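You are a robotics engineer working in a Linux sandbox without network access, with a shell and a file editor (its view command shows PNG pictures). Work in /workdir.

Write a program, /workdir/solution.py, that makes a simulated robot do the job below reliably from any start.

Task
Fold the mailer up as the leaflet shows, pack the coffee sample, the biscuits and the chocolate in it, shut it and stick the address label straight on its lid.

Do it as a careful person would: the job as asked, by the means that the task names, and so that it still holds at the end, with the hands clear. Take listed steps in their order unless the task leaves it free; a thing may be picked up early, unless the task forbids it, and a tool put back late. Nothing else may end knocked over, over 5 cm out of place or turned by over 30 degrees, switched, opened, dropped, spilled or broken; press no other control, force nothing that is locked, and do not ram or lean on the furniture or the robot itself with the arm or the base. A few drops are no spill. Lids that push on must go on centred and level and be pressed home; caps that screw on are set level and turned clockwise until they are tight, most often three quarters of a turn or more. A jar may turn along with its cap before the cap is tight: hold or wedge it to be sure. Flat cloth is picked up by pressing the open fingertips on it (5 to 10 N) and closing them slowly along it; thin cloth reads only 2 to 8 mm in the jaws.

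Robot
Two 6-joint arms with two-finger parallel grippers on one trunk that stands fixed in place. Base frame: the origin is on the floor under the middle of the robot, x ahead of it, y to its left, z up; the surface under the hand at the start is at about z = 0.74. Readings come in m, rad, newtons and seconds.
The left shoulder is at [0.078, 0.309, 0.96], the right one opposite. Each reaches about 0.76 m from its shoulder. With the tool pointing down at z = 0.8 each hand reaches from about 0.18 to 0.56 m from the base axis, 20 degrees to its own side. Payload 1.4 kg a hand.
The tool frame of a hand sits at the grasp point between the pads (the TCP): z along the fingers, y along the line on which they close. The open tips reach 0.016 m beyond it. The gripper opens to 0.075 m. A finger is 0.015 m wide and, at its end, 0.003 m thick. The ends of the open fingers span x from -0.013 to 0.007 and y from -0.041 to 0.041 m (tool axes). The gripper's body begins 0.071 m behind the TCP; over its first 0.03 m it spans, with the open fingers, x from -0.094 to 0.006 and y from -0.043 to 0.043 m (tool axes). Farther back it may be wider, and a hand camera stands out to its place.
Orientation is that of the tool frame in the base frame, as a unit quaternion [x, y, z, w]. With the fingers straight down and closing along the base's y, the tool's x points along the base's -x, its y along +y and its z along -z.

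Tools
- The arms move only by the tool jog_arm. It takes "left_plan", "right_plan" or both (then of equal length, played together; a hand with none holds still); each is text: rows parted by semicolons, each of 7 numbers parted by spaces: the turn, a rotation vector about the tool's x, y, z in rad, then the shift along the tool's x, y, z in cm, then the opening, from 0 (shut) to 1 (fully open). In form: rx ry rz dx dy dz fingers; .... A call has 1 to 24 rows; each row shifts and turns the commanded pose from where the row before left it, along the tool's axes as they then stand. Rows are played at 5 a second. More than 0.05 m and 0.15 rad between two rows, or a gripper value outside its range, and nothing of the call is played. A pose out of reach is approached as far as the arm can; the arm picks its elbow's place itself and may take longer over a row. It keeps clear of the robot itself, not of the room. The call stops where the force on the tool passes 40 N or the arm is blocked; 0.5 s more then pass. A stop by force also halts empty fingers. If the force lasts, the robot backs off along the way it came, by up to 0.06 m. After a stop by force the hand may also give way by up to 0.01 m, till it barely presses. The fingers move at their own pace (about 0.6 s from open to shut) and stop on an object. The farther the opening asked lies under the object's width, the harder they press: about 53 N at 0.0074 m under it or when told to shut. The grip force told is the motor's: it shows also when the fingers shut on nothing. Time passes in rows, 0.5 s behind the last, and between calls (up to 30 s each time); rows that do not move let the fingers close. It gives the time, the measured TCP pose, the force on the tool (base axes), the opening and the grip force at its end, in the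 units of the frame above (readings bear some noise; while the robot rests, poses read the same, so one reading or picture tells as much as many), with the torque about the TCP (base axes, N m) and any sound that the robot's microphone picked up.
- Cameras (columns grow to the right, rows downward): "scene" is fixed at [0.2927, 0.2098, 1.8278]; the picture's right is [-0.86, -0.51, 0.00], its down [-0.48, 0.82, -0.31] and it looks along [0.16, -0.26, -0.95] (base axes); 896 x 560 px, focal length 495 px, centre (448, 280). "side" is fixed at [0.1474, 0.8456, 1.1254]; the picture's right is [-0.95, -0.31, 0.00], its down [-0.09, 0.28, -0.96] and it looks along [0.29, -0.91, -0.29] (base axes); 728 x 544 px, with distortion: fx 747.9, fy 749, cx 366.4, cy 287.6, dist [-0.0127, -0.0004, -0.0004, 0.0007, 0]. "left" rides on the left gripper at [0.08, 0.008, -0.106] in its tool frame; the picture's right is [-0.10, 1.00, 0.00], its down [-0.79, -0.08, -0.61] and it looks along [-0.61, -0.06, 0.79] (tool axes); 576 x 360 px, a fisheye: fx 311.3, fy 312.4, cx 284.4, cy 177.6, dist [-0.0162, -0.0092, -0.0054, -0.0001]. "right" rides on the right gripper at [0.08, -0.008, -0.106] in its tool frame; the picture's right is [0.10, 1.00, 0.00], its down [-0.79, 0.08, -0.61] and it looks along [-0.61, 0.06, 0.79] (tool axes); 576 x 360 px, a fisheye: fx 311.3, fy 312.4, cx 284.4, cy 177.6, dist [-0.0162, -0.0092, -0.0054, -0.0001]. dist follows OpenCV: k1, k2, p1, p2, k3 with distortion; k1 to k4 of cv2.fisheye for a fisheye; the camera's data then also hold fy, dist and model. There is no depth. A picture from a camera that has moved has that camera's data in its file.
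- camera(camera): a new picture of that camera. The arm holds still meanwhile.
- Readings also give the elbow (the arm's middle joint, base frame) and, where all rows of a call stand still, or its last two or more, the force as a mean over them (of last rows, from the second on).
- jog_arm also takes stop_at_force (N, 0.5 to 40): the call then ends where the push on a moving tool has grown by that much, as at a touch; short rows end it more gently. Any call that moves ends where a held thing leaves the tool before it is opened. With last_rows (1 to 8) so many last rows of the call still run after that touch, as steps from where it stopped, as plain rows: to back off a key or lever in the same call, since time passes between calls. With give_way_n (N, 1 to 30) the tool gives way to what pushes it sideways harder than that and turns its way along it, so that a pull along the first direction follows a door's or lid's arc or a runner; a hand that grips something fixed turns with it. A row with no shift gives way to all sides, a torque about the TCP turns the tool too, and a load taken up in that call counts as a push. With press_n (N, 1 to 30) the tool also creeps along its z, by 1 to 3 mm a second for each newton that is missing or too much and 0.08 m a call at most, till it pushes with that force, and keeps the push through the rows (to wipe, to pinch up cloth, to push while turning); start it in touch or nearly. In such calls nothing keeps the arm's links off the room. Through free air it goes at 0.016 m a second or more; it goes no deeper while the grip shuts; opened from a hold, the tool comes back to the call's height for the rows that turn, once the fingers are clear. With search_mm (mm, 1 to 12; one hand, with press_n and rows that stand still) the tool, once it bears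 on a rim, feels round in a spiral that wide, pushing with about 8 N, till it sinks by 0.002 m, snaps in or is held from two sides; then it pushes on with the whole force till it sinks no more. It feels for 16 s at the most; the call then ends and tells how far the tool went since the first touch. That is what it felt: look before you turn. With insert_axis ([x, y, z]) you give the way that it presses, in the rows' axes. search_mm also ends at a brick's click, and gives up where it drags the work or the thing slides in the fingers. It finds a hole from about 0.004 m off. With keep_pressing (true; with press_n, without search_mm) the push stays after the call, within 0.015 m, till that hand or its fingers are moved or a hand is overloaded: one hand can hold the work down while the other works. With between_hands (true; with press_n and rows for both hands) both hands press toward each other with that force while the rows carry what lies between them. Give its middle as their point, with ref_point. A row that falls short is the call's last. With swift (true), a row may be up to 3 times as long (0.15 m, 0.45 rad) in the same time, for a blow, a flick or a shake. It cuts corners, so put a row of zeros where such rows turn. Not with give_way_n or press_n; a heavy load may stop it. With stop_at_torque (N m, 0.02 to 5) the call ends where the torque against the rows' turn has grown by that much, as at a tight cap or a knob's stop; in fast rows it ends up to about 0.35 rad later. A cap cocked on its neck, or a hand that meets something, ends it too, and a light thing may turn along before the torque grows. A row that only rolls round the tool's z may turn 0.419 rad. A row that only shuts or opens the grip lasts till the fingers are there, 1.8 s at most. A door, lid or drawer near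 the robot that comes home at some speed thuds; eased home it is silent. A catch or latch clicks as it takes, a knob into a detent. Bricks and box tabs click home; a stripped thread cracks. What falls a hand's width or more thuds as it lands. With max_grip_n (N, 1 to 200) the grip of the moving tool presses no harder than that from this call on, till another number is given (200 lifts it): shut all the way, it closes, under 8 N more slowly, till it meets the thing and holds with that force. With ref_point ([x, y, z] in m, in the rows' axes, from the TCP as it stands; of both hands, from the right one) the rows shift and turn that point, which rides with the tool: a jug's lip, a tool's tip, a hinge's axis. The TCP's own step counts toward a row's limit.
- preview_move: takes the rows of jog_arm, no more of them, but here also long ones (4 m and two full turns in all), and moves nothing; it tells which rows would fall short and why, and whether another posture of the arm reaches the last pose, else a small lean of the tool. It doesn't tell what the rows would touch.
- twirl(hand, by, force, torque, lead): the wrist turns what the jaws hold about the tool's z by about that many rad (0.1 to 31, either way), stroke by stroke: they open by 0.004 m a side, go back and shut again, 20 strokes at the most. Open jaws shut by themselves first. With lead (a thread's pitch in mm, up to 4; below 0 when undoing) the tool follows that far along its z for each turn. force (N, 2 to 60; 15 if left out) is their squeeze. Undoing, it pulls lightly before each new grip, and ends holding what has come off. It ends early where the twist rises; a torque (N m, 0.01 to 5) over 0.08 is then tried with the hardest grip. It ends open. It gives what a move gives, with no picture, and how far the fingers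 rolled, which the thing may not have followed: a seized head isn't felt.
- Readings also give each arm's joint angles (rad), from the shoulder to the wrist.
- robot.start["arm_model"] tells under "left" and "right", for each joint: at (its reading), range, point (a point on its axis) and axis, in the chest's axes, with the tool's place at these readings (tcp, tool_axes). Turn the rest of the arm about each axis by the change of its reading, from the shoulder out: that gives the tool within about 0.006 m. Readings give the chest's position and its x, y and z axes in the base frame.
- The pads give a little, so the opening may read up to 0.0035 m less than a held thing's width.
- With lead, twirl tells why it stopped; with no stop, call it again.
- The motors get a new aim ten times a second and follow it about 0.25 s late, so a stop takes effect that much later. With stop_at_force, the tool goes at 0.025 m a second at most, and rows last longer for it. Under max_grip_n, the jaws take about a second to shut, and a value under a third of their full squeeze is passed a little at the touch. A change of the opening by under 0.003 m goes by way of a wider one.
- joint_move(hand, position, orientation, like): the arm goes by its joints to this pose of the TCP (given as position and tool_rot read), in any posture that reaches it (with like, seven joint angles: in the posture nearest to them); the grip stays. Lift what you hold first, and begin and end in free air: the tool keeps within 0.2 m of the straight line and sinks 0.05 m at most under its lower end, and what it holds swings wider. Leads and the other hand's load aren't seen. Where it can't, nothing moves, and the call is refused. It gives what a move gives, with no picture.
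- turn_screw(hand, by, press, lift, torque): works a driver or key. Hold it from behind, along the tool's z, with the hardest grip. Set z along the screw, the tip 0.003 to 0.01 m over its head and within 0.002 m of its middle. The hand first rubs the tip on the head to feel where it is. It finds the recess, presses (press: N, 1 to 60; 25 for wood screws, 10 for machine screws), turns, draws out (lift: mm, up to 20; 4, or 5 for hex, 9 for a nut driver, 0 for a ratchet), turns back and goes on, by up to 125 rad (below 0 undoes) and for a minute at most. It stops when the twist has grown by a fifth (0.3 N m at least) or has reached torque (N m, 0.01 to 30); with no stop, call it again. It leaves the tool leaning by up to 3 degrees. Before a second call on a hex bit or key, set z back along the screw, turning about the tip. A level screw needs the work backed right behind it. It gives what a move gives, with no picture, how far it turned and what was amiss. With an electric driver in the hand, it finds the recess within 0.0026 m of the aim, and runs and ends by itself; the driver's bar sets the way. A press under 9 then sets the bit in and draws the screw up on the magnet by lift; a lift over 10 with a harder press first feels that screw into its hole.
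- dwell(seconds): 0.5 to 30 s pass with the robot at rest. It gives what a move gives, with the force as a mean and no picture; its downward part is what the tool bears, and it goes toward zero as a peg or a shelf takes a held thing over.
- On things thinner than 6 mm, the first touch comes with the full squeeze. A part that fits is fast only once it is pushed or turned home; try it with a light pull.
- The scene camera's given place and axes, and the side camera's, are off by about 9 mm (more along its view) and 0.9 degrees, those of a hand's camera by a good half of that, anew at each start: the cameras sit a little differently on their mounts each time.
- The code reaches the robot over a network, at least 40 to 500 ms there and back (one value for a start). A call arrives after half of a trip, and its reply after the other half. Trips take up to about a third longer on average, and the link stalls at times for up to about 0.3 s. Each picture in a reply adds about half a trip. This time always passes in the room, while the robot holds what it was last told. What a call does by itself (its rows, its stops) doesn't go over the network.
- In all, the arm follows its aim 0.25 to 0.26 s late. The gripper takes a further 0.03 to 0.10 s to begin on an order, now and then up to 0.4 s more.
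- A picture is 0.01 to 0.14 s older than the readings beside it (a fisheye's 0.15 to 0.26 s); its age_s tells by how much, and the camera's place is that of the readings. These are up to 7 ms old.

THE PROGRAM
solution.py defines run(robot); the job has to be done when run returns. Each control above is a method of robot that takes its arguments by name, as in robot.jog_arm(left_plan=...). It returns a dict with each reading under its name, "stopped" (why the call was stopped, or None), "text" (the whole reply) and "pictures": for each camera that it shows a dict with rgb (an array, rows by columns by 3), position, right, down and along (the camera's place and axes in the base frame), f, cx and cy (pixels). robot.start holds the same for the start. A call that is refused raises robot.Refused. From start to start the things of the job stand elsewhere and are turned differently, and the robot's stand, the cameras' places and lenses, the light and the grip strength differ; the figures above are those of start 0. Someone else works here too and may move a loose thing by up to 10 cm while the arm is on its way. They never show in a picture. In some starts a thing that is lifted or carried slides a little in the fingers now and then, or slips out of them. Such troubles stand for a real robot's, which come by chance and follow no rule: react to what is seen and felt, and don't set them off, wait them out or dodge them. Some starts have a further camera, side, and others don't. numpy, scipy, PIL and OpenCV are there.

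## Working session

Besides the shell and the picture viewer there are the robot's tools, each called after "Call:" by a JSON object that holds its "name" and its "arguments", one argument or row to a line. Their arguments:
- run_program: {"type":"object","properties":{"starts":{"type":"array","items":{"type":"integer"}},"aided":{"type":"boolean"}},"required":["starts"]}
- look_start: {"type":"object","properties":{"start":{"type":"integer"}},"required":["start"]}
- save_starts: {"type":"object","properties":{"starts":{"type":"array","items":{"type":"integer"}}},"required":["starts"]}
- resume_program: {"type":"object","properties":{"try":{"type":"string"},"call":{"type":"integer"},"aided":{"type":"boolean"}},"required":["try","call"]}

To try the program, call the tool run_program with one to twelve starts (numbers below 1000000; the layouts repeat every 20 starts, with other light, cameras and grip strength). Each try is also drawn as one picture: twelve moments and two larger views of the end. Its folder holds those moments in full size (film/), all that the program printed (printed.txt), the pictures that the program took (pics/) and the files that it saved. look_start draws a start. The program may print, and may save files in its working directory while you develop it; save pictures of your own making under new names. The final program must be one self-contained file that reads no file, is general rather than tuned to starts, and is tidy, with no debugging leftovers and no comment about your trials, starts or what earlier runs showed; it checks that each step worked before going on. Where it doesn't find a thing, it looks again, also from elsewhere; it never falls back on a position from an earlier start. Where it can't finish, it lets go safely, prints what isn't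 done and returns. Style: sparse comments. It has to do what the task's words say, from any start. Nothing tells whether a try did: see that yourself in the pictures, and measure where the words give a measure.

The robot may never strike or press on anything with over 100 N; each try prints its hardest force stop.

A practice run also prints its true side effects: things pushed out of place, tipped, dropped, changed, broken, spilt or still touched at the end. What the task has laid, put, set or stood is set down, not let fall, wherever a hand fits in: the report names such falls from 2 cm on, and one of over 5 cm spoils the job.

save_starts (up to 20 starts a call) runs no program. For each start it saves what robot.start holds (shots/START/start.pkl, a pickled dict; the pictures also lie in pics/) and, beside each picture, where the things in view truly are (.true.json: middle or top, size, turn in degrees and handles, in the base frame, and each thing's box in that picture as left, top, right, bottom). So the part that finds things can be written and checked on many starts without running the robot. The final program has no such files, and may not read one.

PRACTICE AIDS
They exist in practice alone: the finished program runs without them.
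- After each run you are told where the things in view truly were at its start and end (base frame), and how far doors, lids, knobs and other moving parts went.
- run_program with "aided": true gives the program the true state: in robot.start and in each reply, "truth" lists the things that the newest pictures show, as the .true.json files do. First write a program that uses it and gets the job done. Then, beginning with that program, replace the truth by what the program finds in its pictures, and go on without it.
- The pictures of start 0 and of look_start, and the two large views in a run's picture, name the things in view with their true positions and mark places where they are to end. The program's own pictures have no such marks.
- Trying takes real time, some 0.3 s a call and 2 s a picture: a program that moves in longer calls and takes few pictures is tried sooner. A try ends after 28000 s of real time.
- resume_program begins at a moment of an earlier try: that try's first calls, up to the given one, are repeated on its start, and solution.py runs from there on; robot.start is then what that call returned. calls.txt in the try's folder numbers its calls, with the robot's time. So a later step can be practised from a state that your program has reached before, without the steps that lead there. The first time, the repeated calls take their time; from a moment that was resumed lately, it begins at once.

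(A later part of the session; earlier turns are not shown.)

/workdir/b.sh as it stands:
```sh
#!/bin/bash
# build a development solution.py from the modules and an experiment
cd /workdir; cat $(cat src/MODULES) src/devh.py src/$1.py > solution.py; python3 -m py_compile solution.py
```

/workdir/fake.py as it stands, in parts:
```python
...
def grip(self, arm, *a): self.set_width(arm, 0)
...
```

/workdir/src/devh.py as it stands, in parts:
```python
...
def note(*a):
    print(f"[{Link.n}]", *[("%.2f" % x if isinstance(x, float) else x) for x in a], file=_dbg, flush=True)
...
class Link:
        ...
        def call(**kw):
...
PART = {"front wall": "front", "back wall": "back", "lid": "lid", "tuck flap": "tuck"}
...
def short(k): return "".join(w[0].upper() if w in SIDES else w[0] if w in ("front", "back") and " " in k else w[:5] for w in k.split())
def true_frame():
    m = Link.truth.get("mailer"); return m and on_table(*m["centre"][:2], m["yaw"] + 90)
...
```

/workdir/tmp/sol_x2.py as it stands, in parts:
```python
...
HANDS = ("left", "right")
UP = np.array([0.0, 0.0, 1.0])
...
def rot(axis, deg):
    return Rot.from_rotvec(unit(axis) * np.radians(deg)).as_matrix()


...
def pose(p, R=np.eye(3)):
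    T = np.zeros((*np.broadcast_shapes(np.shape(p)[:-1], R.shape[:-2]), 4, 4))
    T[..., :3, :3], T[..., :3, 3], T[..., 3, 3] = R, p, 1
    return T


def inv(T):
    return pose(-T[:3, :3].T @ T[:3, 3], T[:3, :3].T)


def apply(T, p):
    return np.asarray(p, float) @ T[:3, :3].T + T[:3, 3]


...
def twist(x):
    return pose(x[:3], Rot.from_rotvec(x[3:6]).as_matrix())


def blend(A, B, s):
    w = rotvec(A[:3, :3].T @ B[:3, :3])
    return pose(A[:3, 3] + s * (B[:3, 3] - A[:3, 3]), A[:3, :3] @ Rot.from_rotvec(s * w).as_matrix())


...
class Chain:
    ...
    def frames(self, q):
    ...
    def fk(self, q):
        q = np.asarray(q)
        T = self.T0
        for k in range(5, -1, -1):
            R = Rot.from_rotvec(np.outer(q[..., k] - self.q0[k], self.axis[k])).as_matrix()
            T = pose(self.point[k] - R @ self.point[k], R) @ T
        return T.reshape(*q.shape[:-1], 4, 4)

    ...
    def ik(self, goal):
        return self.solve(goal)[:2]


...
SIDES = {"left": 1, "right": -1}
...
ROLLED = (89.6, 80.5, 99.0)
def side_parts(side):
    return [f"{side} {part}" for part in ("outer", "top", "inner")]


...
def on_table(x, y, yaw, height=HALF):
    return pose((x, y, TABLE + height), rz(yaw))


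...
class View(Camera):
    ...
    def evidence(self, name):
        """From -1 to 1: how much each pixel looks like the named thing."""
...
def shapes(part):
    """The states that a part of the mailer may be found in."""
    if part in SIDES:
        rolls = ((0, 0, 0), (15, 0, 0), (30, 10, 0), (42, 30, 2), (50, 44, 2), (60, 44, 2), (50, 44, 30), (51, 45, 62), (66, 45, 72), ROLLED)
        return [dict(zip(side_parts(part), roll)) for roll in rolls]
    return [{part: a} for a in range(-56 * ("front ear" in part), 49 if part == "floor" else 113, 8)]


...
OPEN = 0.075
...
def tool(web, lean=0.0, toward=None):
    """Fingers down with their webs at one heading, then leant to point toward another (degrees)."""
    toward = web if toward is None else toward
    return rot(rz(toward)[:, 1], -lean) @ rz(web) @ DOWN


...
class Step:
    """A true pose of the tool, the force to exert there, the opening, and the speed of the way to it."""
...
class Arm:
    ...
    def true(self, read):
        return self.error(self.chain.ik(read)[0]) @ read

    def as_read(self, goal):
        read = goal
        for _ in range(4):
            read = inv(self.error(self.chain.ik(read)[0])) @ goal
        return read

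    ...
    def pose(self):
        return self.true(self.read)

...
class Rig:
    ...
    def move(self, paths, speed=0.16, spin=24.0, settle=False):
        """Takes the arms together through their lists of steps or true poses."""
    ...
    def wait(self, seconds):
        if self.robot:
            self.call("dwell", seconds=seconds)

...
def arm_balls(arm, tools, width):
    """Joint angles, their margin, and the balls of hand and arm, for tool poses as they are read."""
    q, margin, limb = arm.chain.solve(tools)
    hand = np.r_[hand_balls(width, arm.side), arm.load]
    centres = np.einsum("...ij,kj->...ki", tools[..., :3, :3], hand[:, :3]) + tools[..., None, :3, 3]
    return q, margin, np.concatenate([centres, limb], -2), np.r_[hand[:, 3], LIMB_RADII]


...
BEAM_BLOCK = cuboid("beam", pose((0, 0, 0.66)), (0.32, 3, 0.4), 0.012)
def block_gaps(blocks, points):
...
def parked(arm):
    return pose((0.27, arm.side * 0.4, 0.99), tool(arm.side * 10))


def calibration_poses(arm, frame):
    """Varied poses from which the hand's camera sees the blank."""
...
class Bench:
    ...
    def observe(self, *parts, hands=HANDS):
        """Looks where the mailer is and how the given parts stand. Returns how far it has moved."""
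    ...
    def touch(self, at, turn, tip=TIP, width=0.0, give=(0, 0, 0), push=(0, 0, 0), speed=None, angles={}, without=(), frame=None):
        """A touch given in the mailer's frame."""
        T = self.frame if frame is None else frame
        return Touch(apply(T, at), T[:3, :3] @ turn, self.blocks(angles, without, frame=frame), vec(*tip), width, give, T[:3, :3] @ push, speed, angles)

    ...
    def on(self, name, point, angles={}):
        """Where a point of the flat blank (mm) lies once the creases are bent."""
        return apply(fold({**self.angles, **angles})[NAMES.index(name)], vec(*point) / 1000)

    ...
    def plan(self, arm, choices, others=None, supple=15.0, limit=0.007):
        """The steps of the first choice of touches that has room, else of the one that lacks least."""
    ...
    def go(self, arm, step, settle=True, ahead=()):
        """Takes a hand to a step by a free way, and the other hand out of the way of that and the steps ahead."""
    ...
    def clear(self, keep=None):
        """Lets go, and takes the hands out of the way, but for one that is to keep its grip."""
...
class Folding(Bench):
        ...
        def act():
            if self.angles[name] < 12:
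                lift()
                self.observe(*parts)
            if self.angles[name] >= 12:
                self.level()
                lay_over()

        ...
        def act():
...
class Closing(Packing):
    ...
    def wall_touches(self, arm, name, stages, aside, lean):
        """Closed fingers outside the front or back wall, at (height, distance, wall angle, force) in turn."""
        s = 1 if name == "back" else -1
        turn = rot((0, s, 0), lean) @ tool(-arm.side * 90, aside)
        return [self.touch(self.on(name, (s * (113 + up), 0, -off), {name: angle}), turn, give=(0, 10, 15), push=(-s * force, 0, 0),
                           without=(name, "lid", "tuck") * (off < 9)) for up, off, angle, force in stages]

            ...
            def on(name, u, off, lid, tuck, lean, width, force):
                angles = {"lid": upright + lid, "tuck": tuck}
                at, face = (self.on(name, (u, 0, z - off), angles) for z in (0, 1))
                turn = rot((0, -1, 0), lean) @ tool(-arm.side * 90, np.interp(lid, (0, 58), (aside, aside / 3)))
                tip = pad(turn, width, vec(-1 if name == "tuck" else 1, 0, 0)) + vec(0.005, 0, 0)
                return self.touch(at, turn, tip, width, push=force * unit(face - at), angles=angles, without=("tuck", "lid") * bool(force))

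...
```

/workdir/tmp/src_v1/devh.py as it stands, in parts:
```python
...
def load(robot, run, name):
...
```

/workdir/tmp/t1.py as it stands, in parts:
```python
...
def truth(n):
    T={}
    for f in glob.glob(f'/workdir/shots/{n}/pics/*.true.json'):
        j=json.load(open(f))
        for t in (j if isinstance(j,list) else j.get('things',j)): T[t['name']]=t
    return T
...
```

View /workdir/tmp/m.png

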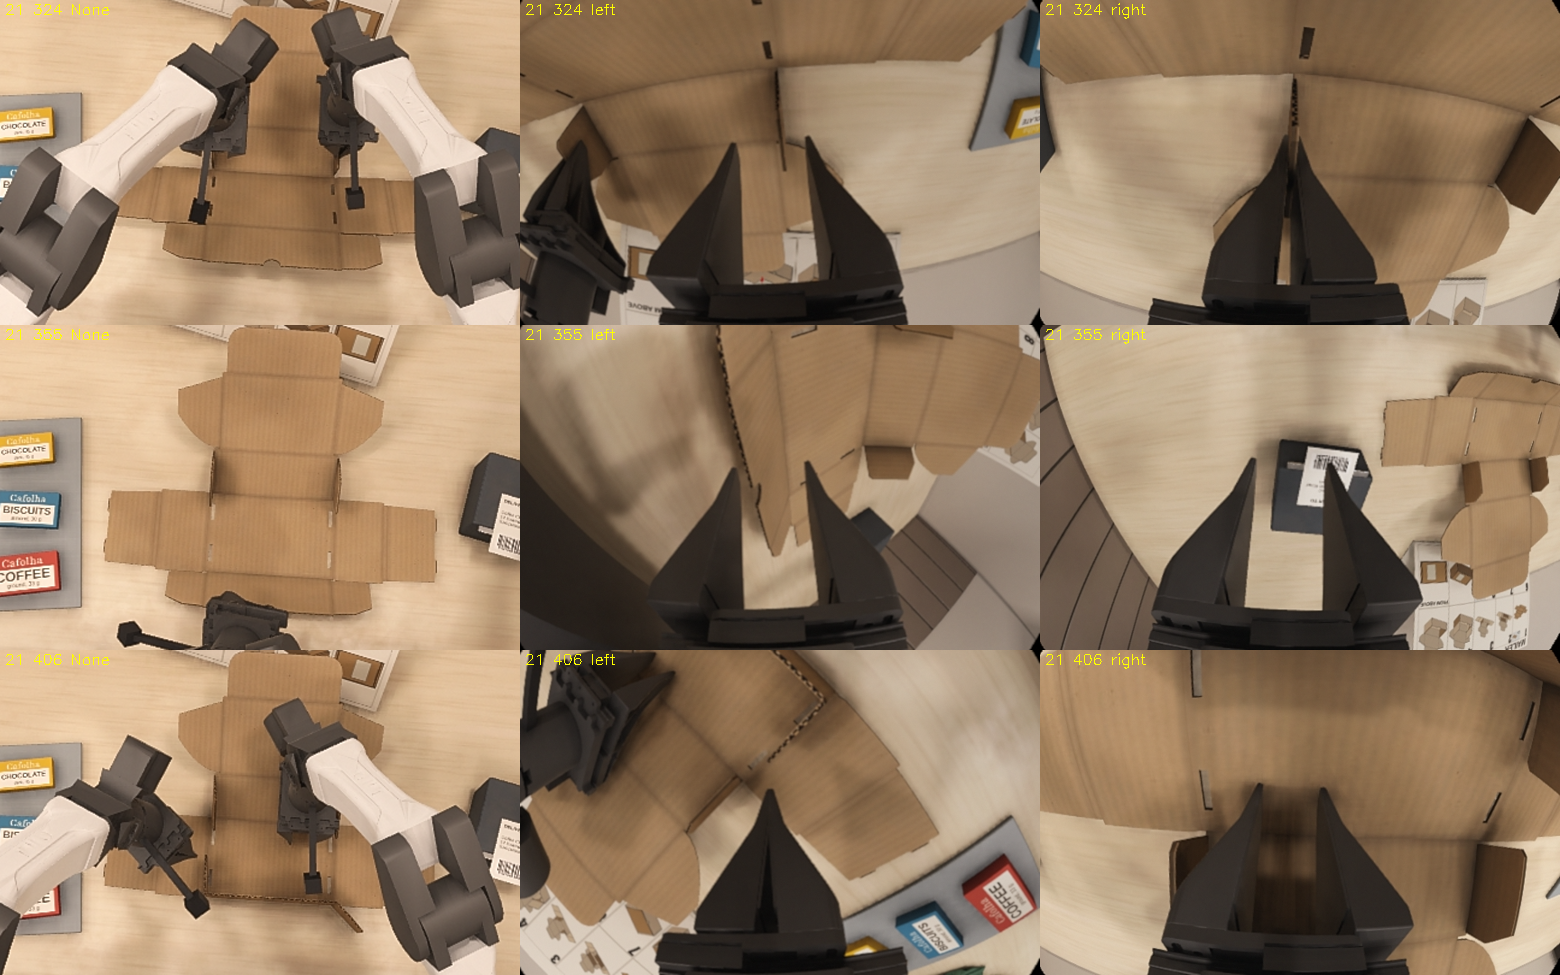

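```bash
cd /workdir; cp -r src tmp/src_v3; cat > tmp/e.py <<'E'
import sys; sys.path.insert(0,'/workdir/tmp'); from ed import sub, cut
# calibration
sub('calib', '''            floor = np.diag([0.0005] * 3 + [0.002] * 3) ** 2
            best = guess @ twist(x), 0.3 * np.linalg.inv(info + np.eye(6)) + floor
            break
    return best
''', '''            floor = np.diag([0.0005] * 3 + [0.002] * 3) ** 2
            return guess @ twist(x), 0.3 * np.linalg.inv(info + np.eye(6)) + floor


def slack(arm, view):
    """The covariance that the play in the joints gives to a hand camera's pose."""
    _, points, axes = arm.chain.frames(view.q)
    R = view.told[:3, :3]
    J = np.c_[np.cross(axes, view.told[:3, 3] - points) @ R, axes @ R].T * PLAY
    return J @ J.T
''', '''    best = None
    for turn in (0, -6''', '''    for turn in (0, -6''',
'''                rig.move({arm: T})
''', '''                glide(arm, T)
''', '''                    sights.append((view, *sight))
''', '''                    sights.append((view, sight[0], sight[1] + slack(arm, view)))
''', '''            rig.move({arm: parked(arm)})
''', '''            glide(arm, parked(arm))
''', '''    for _ in range(3):
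        rig.move({a: Step(parked(a)''', '''    def glide(arm, T):
        ends = arm.chain.ik(np.array([arm.aim, arm.as_read(T)]))[0]
        rig.move({arm: [arm.true(read) for read in arm.chain.fk(np.linspace(*ends, 4)[1:])]}, speed=0.2, spin=30)

    for _ in range(3):
        rig.move({a: Step(parked(a)''')
sub('rig', '''STIFFNESS =''', '''PLAY = np.radians([0.12, 0.05, 0.05, 0.2, 0.2, 0.6])
STIFFNESS =''')
# packs
sub('see', '''    image = np.where(near, np.maximum(colour, view.evidence("label")), colour)
''', '''    filled = np.zeros_like(near)
    for contour in cv2.findContours((colour > 0.5).astype(np.uint8), cv2.RETR_EXTERNAL, cv2.CHAIN_APPROX_SIMPLE)[0]:
        cv2.fillConvexPoly(filled, cv2.convexHull(contour), 1)
    patch = np.where(cv2.erode(filled, np.ones((3, 3), np.uint8)), view.evidence("pale"), view.evidence("label"))
    image = np.where(near, np.maximum(colour, patch), colour)
''')
# tracking
sub('track', '''def shapes(part):
    """The states that a part of the mailer may be found in."""
    if part in SIDES:
        rolls = ((0, 0, 0), (15, 0, 0), (30, 10, 0), (42, 30, 2), (50, 44, 2), (60, 44, 2), (50, 44, 30), (51, 45, 62), (66, 45, 72), ROLLED)
        return [dict(zip(side_parts(part), roll)) for roll in rolls]
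''', '''def shapes(part, angles):
    """The states that a part of the mailer may be found in."""
    if part in SIDES:
        rolls = [(0, 0, 0), (15, 0, 0), (30, 10, 0), (42, 30, 2), (50, 44, 2), (60, 44, 2), (50, 44, 30), (51, 45, 62), (66, 45, 72)]
        return [dict(zip(side_parts(part), roll)) for roll in rolls + [ROLLED] * int(angles[f"{part} inner"] > 55)]
''', '[{}] + shapes(part)', '[{}] + shapes(part, angles)', 'shapes(part)[0]', 'shapes(part, angles)[0]')
sub('devh', 'shapes(p)[0]', 'shapes(p, guess)[0]', '+ 330, 1600)', '+ 430, 2400)', 'until = 450', 'until = 500', 'labelled=False)', 'labelled=False, retry=0)',
'def trace(', '''def probe(job, label, *keys, eyes=(None, "left", "right")):
    if job.rig.robot and not FAKE:
        Link.truth = {}
        for e in eyes: job.rig.call("camera", camera=e or "scene")
        A = {PART[n[7:]]: t["now"] for n, t in Link.truth.items() if "now" in t}; F = true_frame()
        note("   probe", label, "" if F is None else (inv(job.frame) @ job.off @ F)[:2, 3] * 1e3, *[f"{short(k)}={A[k]:.0f}" for k in keys if k in A])
def trace(''')
sub('job', 'self.views, self.lack = [], 0.0', 'self.views, self.lack, self.retry = [], 0.0, 0', '''            try:
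                act()
''', '''            try:
                self.retry = k
                act()
''')
# folding
sub('fold', 'hinge, out, 0.04, 0.054, spots, force=3.7))', 'hinge, out, 0.036 - 0.005 * (self.retry % 3), 0.054, spots, force=2.6))',
'["front", "floor", *ears]', '["front", "floor", "back", *ears]', '''floor=self.angles["back"] - 3)
            self.observe("floor", "back")''', '''floor=self.angles["back"] - 3)
            self.observe("floor")''',
'''            self.observe("back", side)
            if self.roll_of(side)[0] < 35:''', '''            self.observe("back", side)
            if not self.locked:
                self.right_front(self.rig.arms[side])
            if self.roll_of(side)[0] < 35:''',
'''    def roll_of(self''', '''    def wall_touches(self, arm, name, stages, aside, lean):
        """Closed fingers outside the front or back wall, at (height, distance, wall angle, force) in turn."""
        s = 1 if name == "back" else -1
        turn = rot((0, s, 0), lean) @ tool(-arm.side * 90, aside)
        return [self.touch(self.on(name, (s * (113 + up), 0, -off), {name: angle}), turn, give=(0, 10, 15), push=(-s * force, 0, 0),
                           without=(name, "lid", "tuck") * (off < 9)) for up, off, angle, force in stages]

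    def right_front(self, arm):
        """Pushes the front wall quite upright, since the ears of a leaning wall stand too high for the sides to roll over."""
        now = min(self.angles["front"], 86)
        stages = (27, 25, now, 0), (2, 12, now, 0), (2, 4, 88, 1), (2, 3, 93, 3), (2, 14, now, 0)
        steps = self.plan(arm, (self.wall_touches(arm, "front", stages, aside, lean) for lean in (20, 12, 30, 5) for aside in (30, 40, 20, 48)))
        self.go(arm, steps[0])
        self.rig.move({arm: steps[1:]}, speed=0.04)
        self.angles["front"] = 90.0
        probe(self, "nudged", "front", "back", "left front ear", "right front ear", eyes=(None, arm.name))

    def roll_of(self''')
cut('lid', '    def wall_touches(', '    def shut_lid', '')
sub('lid', '''((10, 54, 3, 0, 0.3), (25, 62, 2, 0, 0.6), (40, 77, 2, 4, 1), (48, 100, 2, 12, 2),
                                                (55, 116, 2, 20, 2.5), (63, 114, 2, 27, 2.5)):''', '''((10, 54, 3, 0, 0.3), (25, 62, 2, 0, 0.6), (40, 77, 2, 2, 1), (46, 100, 2, 2, 2.2),
                                                (52, 114, 2, 4, 3), (60, 114, 2, 11, 3), (68, 110, 2, 19, 3)):''',
'''            for lid, u, lean, width, force in ((68, 195, 20, 0.062, 1), (74, 200, 5, 0.075, 1.5), (82, 206, 0, 0.075, 2), (90, 208, 0, 0.075, 4)):
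                path.append(on("lid", u, 1.5, lid, 90, lean, width, force))
            return path + [on("lid", 208, 40, 90, 90, 0, 0.075, 0)]
''', '''            for lid, lean, force in ((70, 12, 1.5), (77, 2, 2.5), (85, -6, 4), (92, -8, 8)):
                path.append(on("lid", 186, 1.5, lid, 90, lean, OPEN, force))
            return path + [on("lid", 186, 85, 90, 90, 0, OPEN, 0)]
''', '''        self.rig.move({arm: steps[4:-1]}, speed=0.04)
        self.rig.move({other: stop[0]})
        self.rig.move({arm: steps[-1]})
        self.angles.update(lid=upright + 92, tuck=80)
''', '''        self.rig.move({arm: steps[4:6]}, speed=0.04)
        probe(self, "bent", "lid", "tuck", "left wing", "right wing")
        self.rig.move({arm: steps[6:8]}, speed=0.04)
        probe(self, "in", "lid", "tuck", "left wing", "right wing")
        self.rig.move({arm: steps[8:-1]}, speed=0.04)
        probe(self, "home", "lid", "tuck", "back", "front")
        self.rig.wait(2)
        self.rig.move({other: stop[0]})
        self.rig.move({arm: steps[-1]})
        self.angles.update(lid=upright + 92, tuck=80)
        self.clear()
''')
E
python3 tmp/e.py; cat > tmp/e.py <<'E'
import sys; sys.path.insert(0,'/workdir/tmp'); from ed import sub, cut
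sub('pack', '''        try:
            rig.grip(arm, size[1] - 0.005, size[1] + 0.002)
            held = inv(arm.goal) @ self.packs.pop(name)
            arm.load = np.c_[apply(held, [(x * (size[0] / 2 - 0.01), y * (size[1] / 2 - 0.01), 0) for x in (-1, 0, 1) for y in (-1, 1)]), [0.012] * 6]
            rig.move({arm: pose(0.035 * UP) @ arm.goal}, speed=0.08)
''', '''        rig.grip(arm, size[1] - 0.005, size[1] + 0.002)
        taken, source = arm.goal, self.packs.pop(name)
        ends = [(x * (size[0] / 2 - 0.01), y * (size[1] / 2 - 0.01), 0) for x in (-1, 0, 1) for y in (-1, 1)]
        arm.load = np.c_[apply(inv(taken) @ source, ends), [0.012] * 6]
        try:
            rig.move({arm: pose(0.035 * UP) @ taken}, speed=0.08)
''', '''            self.go(arm, above.pose)
        finally:
''', '''            self.go(arm, above.pose)
        except Failed:
            if rig.robot and arm.width > size[1] - 0.008:
                self.go(arm, pose(0.035 * UP) @ taken)
                rig.move({arm: taken}, speed=0.05, settle=True)
                self.packs[name] = source
            raise
        finally:
''')
E
python3 tmp/e.py; ./b.sh x2
cat > tmp/a.py <<'E'
from ld import *
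import json
from PIL import Image
# calibration paths in all layouts
sys.path.insert(0,'/workdir/tmp')
for n in list(range(20))+[22]:
    start=pickle.load(open(f'/workdir/shots/{n}/start.pkl','rb'))
    t=[x for x in json.load(open(f'/workdir/shots/{n}/pics/000_scene.true.json')) if x['name']=='mailer'][0] if isinstance(json.load(open(f'/workdir/shots/{n}/pics/000_scene.true.json')),list) else [x for x in json.load(open(f'/workdir/shots/{n}/pics/000_scene.true.json'))['things'] if x['name']=='mailer'][0]
    F=on_table(*t['centre'][:2],t['yaw']+90); out=[]
    for h in HANDS:
        a=Arm(h,start); P=[parked(a)]+calibration_poses(a,F)+[parked(a)]; low=9; room=9; beam=9
        for A,B in zip(P,P[1:]):
            W=a.chain.fk(np.linspace(*a.chain.ik(np.array([A,B]))[0],4))
            T=np.array([blend(X,Y,s) for X,Y in zip(W,W[1:]) for s in np.linspace(0,1,5)])
            q,m,c,r=arm_balls(a,T,.075); low=min(low,(c[...,2]-r).min()); room=min(room,m.min()); beam=min(beam,(block_gaps([BEAM_BLOCK],c)[0]-r).min())
        out+=[len(P)-2,'%.3f %.2f %.3f'%(low,room,beam)]
    print(n,*out)
E
cd tmp; python3 a.py
```

```text
0 6 0.815 0.17 0.113 6 0.815 0.18 0.093
1 6 0.815 0.18 0.085 6 0.815 0.18 0.075
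2 6 0.815 0.17 0.082 6 0.815 0.18 0.053
3 6 0.815 0.18 0.124 6 0.815 0.18 0.142
4 6 0.815 0.15 0.113 6 0.815 0.18 0.140
5 6 0.815 0.18 0.123 6 0.815 0.18 0.114
6 6 0.815 0.18 0.084 6 0.815 0.18 0.067
7 6 0.815 0.18 0.100 6 0.815 0.18 0.093
8 6 0.815 0.18 0.116 6 0.815 0.18 0.113
9 6 0.815 0.18 0.083 6 0.815 0.18 0.061
10 6 0.815 0.17 0.116 6 0.815 0.18 0.138
11 6 0.815 0.18 0.118 6 0.815 0.18 0.115
12 6 0.815 0.17 0.112 6 0.815 0.18 0.127
13 6 0.815 0.16 0.115 6 0.815 0.18 0.096
14 6 0.815 0.18 0.115 6 0.815 0.18 0.145
15 6 0.815 0.17 0.110 6 0.815 0.18 0.086
16 6 0.815 0.16 0.116 6 0.815 0.18 0.127
17 6 0.815 0.18 0.117 6 0.815 0.18 0.109
18 6 0.815 0.16 0.113 6 0.815 0.18 0.144
19 6 0.815 0.18 0.124 6 0.815 0.15 0.114
22 6 0.815 0.17 0.082 6 0.815 0.18 0.053
```

```bash
cd /workdir && ls && nproc && wc -l src/*.py && cat b.sh && cat fake.py | head -120
```

```text
__pycache__
b.sh
d.sh
dev.py
fake.py
lg.sh
mont.py
pics
runs
shots
solution.py
src
start0
tmp
2
    34 src/bot0.py
   127 src/calib.py
   171 src/core.py
   104 src/devh.py
   358 src/fold.py
   258 src/job.py
   198 src/label.py
   136 src/lid.py
   101 src/model.py
   129 src/pack.py
   250 src/rig.py
   216 src/see.py
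   192 src/space.py
   103 src/track.py
    22 src/x0.py
    19 src/x1.py
     3 src/x2.py
    10 src/x3.py
    16 src/x4.py
  2447 total
#!/bin/bash
# build a development solution.py from the modules and an experiment
cd /workdir; cat $(cat src/MODULES) src/devh.py src/$1.py > solution.py; python3 -m py_compile solution.py
# kinematic stand-in for the robot, to check plans offline:  python3 fake.py [starts | r]
import sys, pickle, os, json, glob, time, traceback, numpy as np, types
os.environ['OMP_NUM_THREADS']='1'
from scipy.spatial.transform import Rotation as Rot
os.chdir('/workdir/tmp')
sol = types.ModuleType('sol'); sys.modules['sol'] = sol
exec(compile(open(os.environ.get('SOL', '/workdir/solution.py')).read(), 'solution.py', 'exec'), sol.__dict__)
class Fake:
    Refused = RuntimeError
    def __init__(s, start):
        s.start = pickle.load(open(f'/workdir/shots/{start}/start.pkl', 'rb')); s.t = 0; s.calls = 0; s.pics = 0; s.truth = {}
        for f in glob.glob(f'/workdir/shots/{start}/pics/*.true.json'):
            j = json.load(open(f))
            for t in (j if isinstance(j, list) else j.get('things', j)): s.truth[t['name']] = t
    def reply(s):
        r = dict(stopped=None, text='click click'); s.calls += 1
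        for h in sol.HANDS:
            T = s.rig.arms[h].aim
            r.update({h + '_position': T[:3, 3], h + '_tool_rot': Rot.from_matrix(T[:3, :3]).as_quat(), h + '_grip_width': s.rig.arms[h].grip * .075, h + '_force': np.zeros(3)})
        for a in s.rig.arms.values():
            if len(a.load): r[a.name + '_grip_width'] = 0.056
        return r
    def jog_arm(s, **kw):
        for h in sol.HANDS:
            if h + '_plan' in kw:
                rows = np.array([r.split() for r in kw[h + '_plan'].split(';')], float)
                if np.linalg.norm(rows[:, :3], axis=1).max() > .15 or np.linalg.norm(rows[:, 3:6], axis=1).max() > 5: print('ROW TOO LONG')
        s.t += len(rows) / 5 + .6
        return s.reply()
    def preview_move(s, **kw): return dict(text='every row is in reach')
    def dwell(s, seconds): s.t += seconds; return s.reply()
sol.FAKE = True
sol.note = lambda *a: print(*[("%.2f" % x if isinstance(x, float) else x) for x in a], flush=True)
def look(self, arm=None): fake.pics += 1
def grip(self, arm, *a): self.set_width(arm, 0)
def see_pack(self, view, name, **kw):
    if name in self.known: self.packs[name] = self.known[name]
    return True
def see_label(self, view, **kw):
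    self.label = self.known['label']; self.things["feeder"] = sol.cuboid("feeder", self.label @ sol.pose((0.041, 0, -0.0375)), sol.FEEDER, 0.012); return True
def seek_pack(self, name): pass
def stow_again(self, name):
    if self.lies_well(name): self.stowed.append(name)
    else: self.perform(sol.Packing.stow, [(name, hand, drawn) for drawn in (False, True) for hand in sol.HANDS])
sol.Rig.look, sol.Rig.grip = look, grip
sol.Bench.see_label, sol.Packing.seek_pack = see_label, seek_pack
sol.Bench.see_pack = lambda *a, **k: True
sol.Job.see_held_label = lambda self, guess: guess
sol.Job.check_label = lambda self: None
_survey = sol.Bench.survey
sol.Bench.survey = lambda self, views: _survey(self, [v for v in views if v])
_resume = sol.resume
def resume(robot, run, name):
    job = _resume(robot, run, name); fake.rig = job.rig; job.known = {'label': job.label}; return job
sol.resume = resume
def begin(robot):
    rig = fake.rig = sol.Rig(robot); T = fake.truth
    rig.move({a: sol.Step(sol.parked(a), width=.075) for a in rig.arms.values()})
    job = sol.Job(rig, sol.on_table(*T['mailer']['centre'][:2], T['mailer']['yaw'] + 90))
    v = sol.View(fake.start['pictures']['scene']); v.hand = None; v.prepare(np.zeros((0, 4)))
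    job.packs = {n: sol.pose(T[n]['centre'], sol.rz(T[n]['yaw'])) for n in sol.PACKS}
    off = sol.pose((job.packs['chocolate'][:3, 3] - sol.find_pack(v, 'chocolate', .748)[:3, 3]) * (1, 1, 0)); v.T = off @ v.T
    job.known = {'label': sol.pose(T['address label']['centre'], sol.rz(T['address label']['yaw'] + 90))}
    job.survey([v])
    return job
sol.begin = begin
for n in sys.argv[1:] or [17]:
    fake = Fake(int(n)); t0 = time.time(); print('=== start', n)
    try: sol.main(fake)
    except sol.Failed as e: print('FAILED', e, [f.name for f in traceback.extract_tb(sys.exc_info()[2]) if f.name not in ('g','perform','choose')][2:])
    print('robot time %.0f s, %d calls, %d pics, cpu %.0f s' % (fake.t, fake.calls, fake.pics, time.time() - t0))
```

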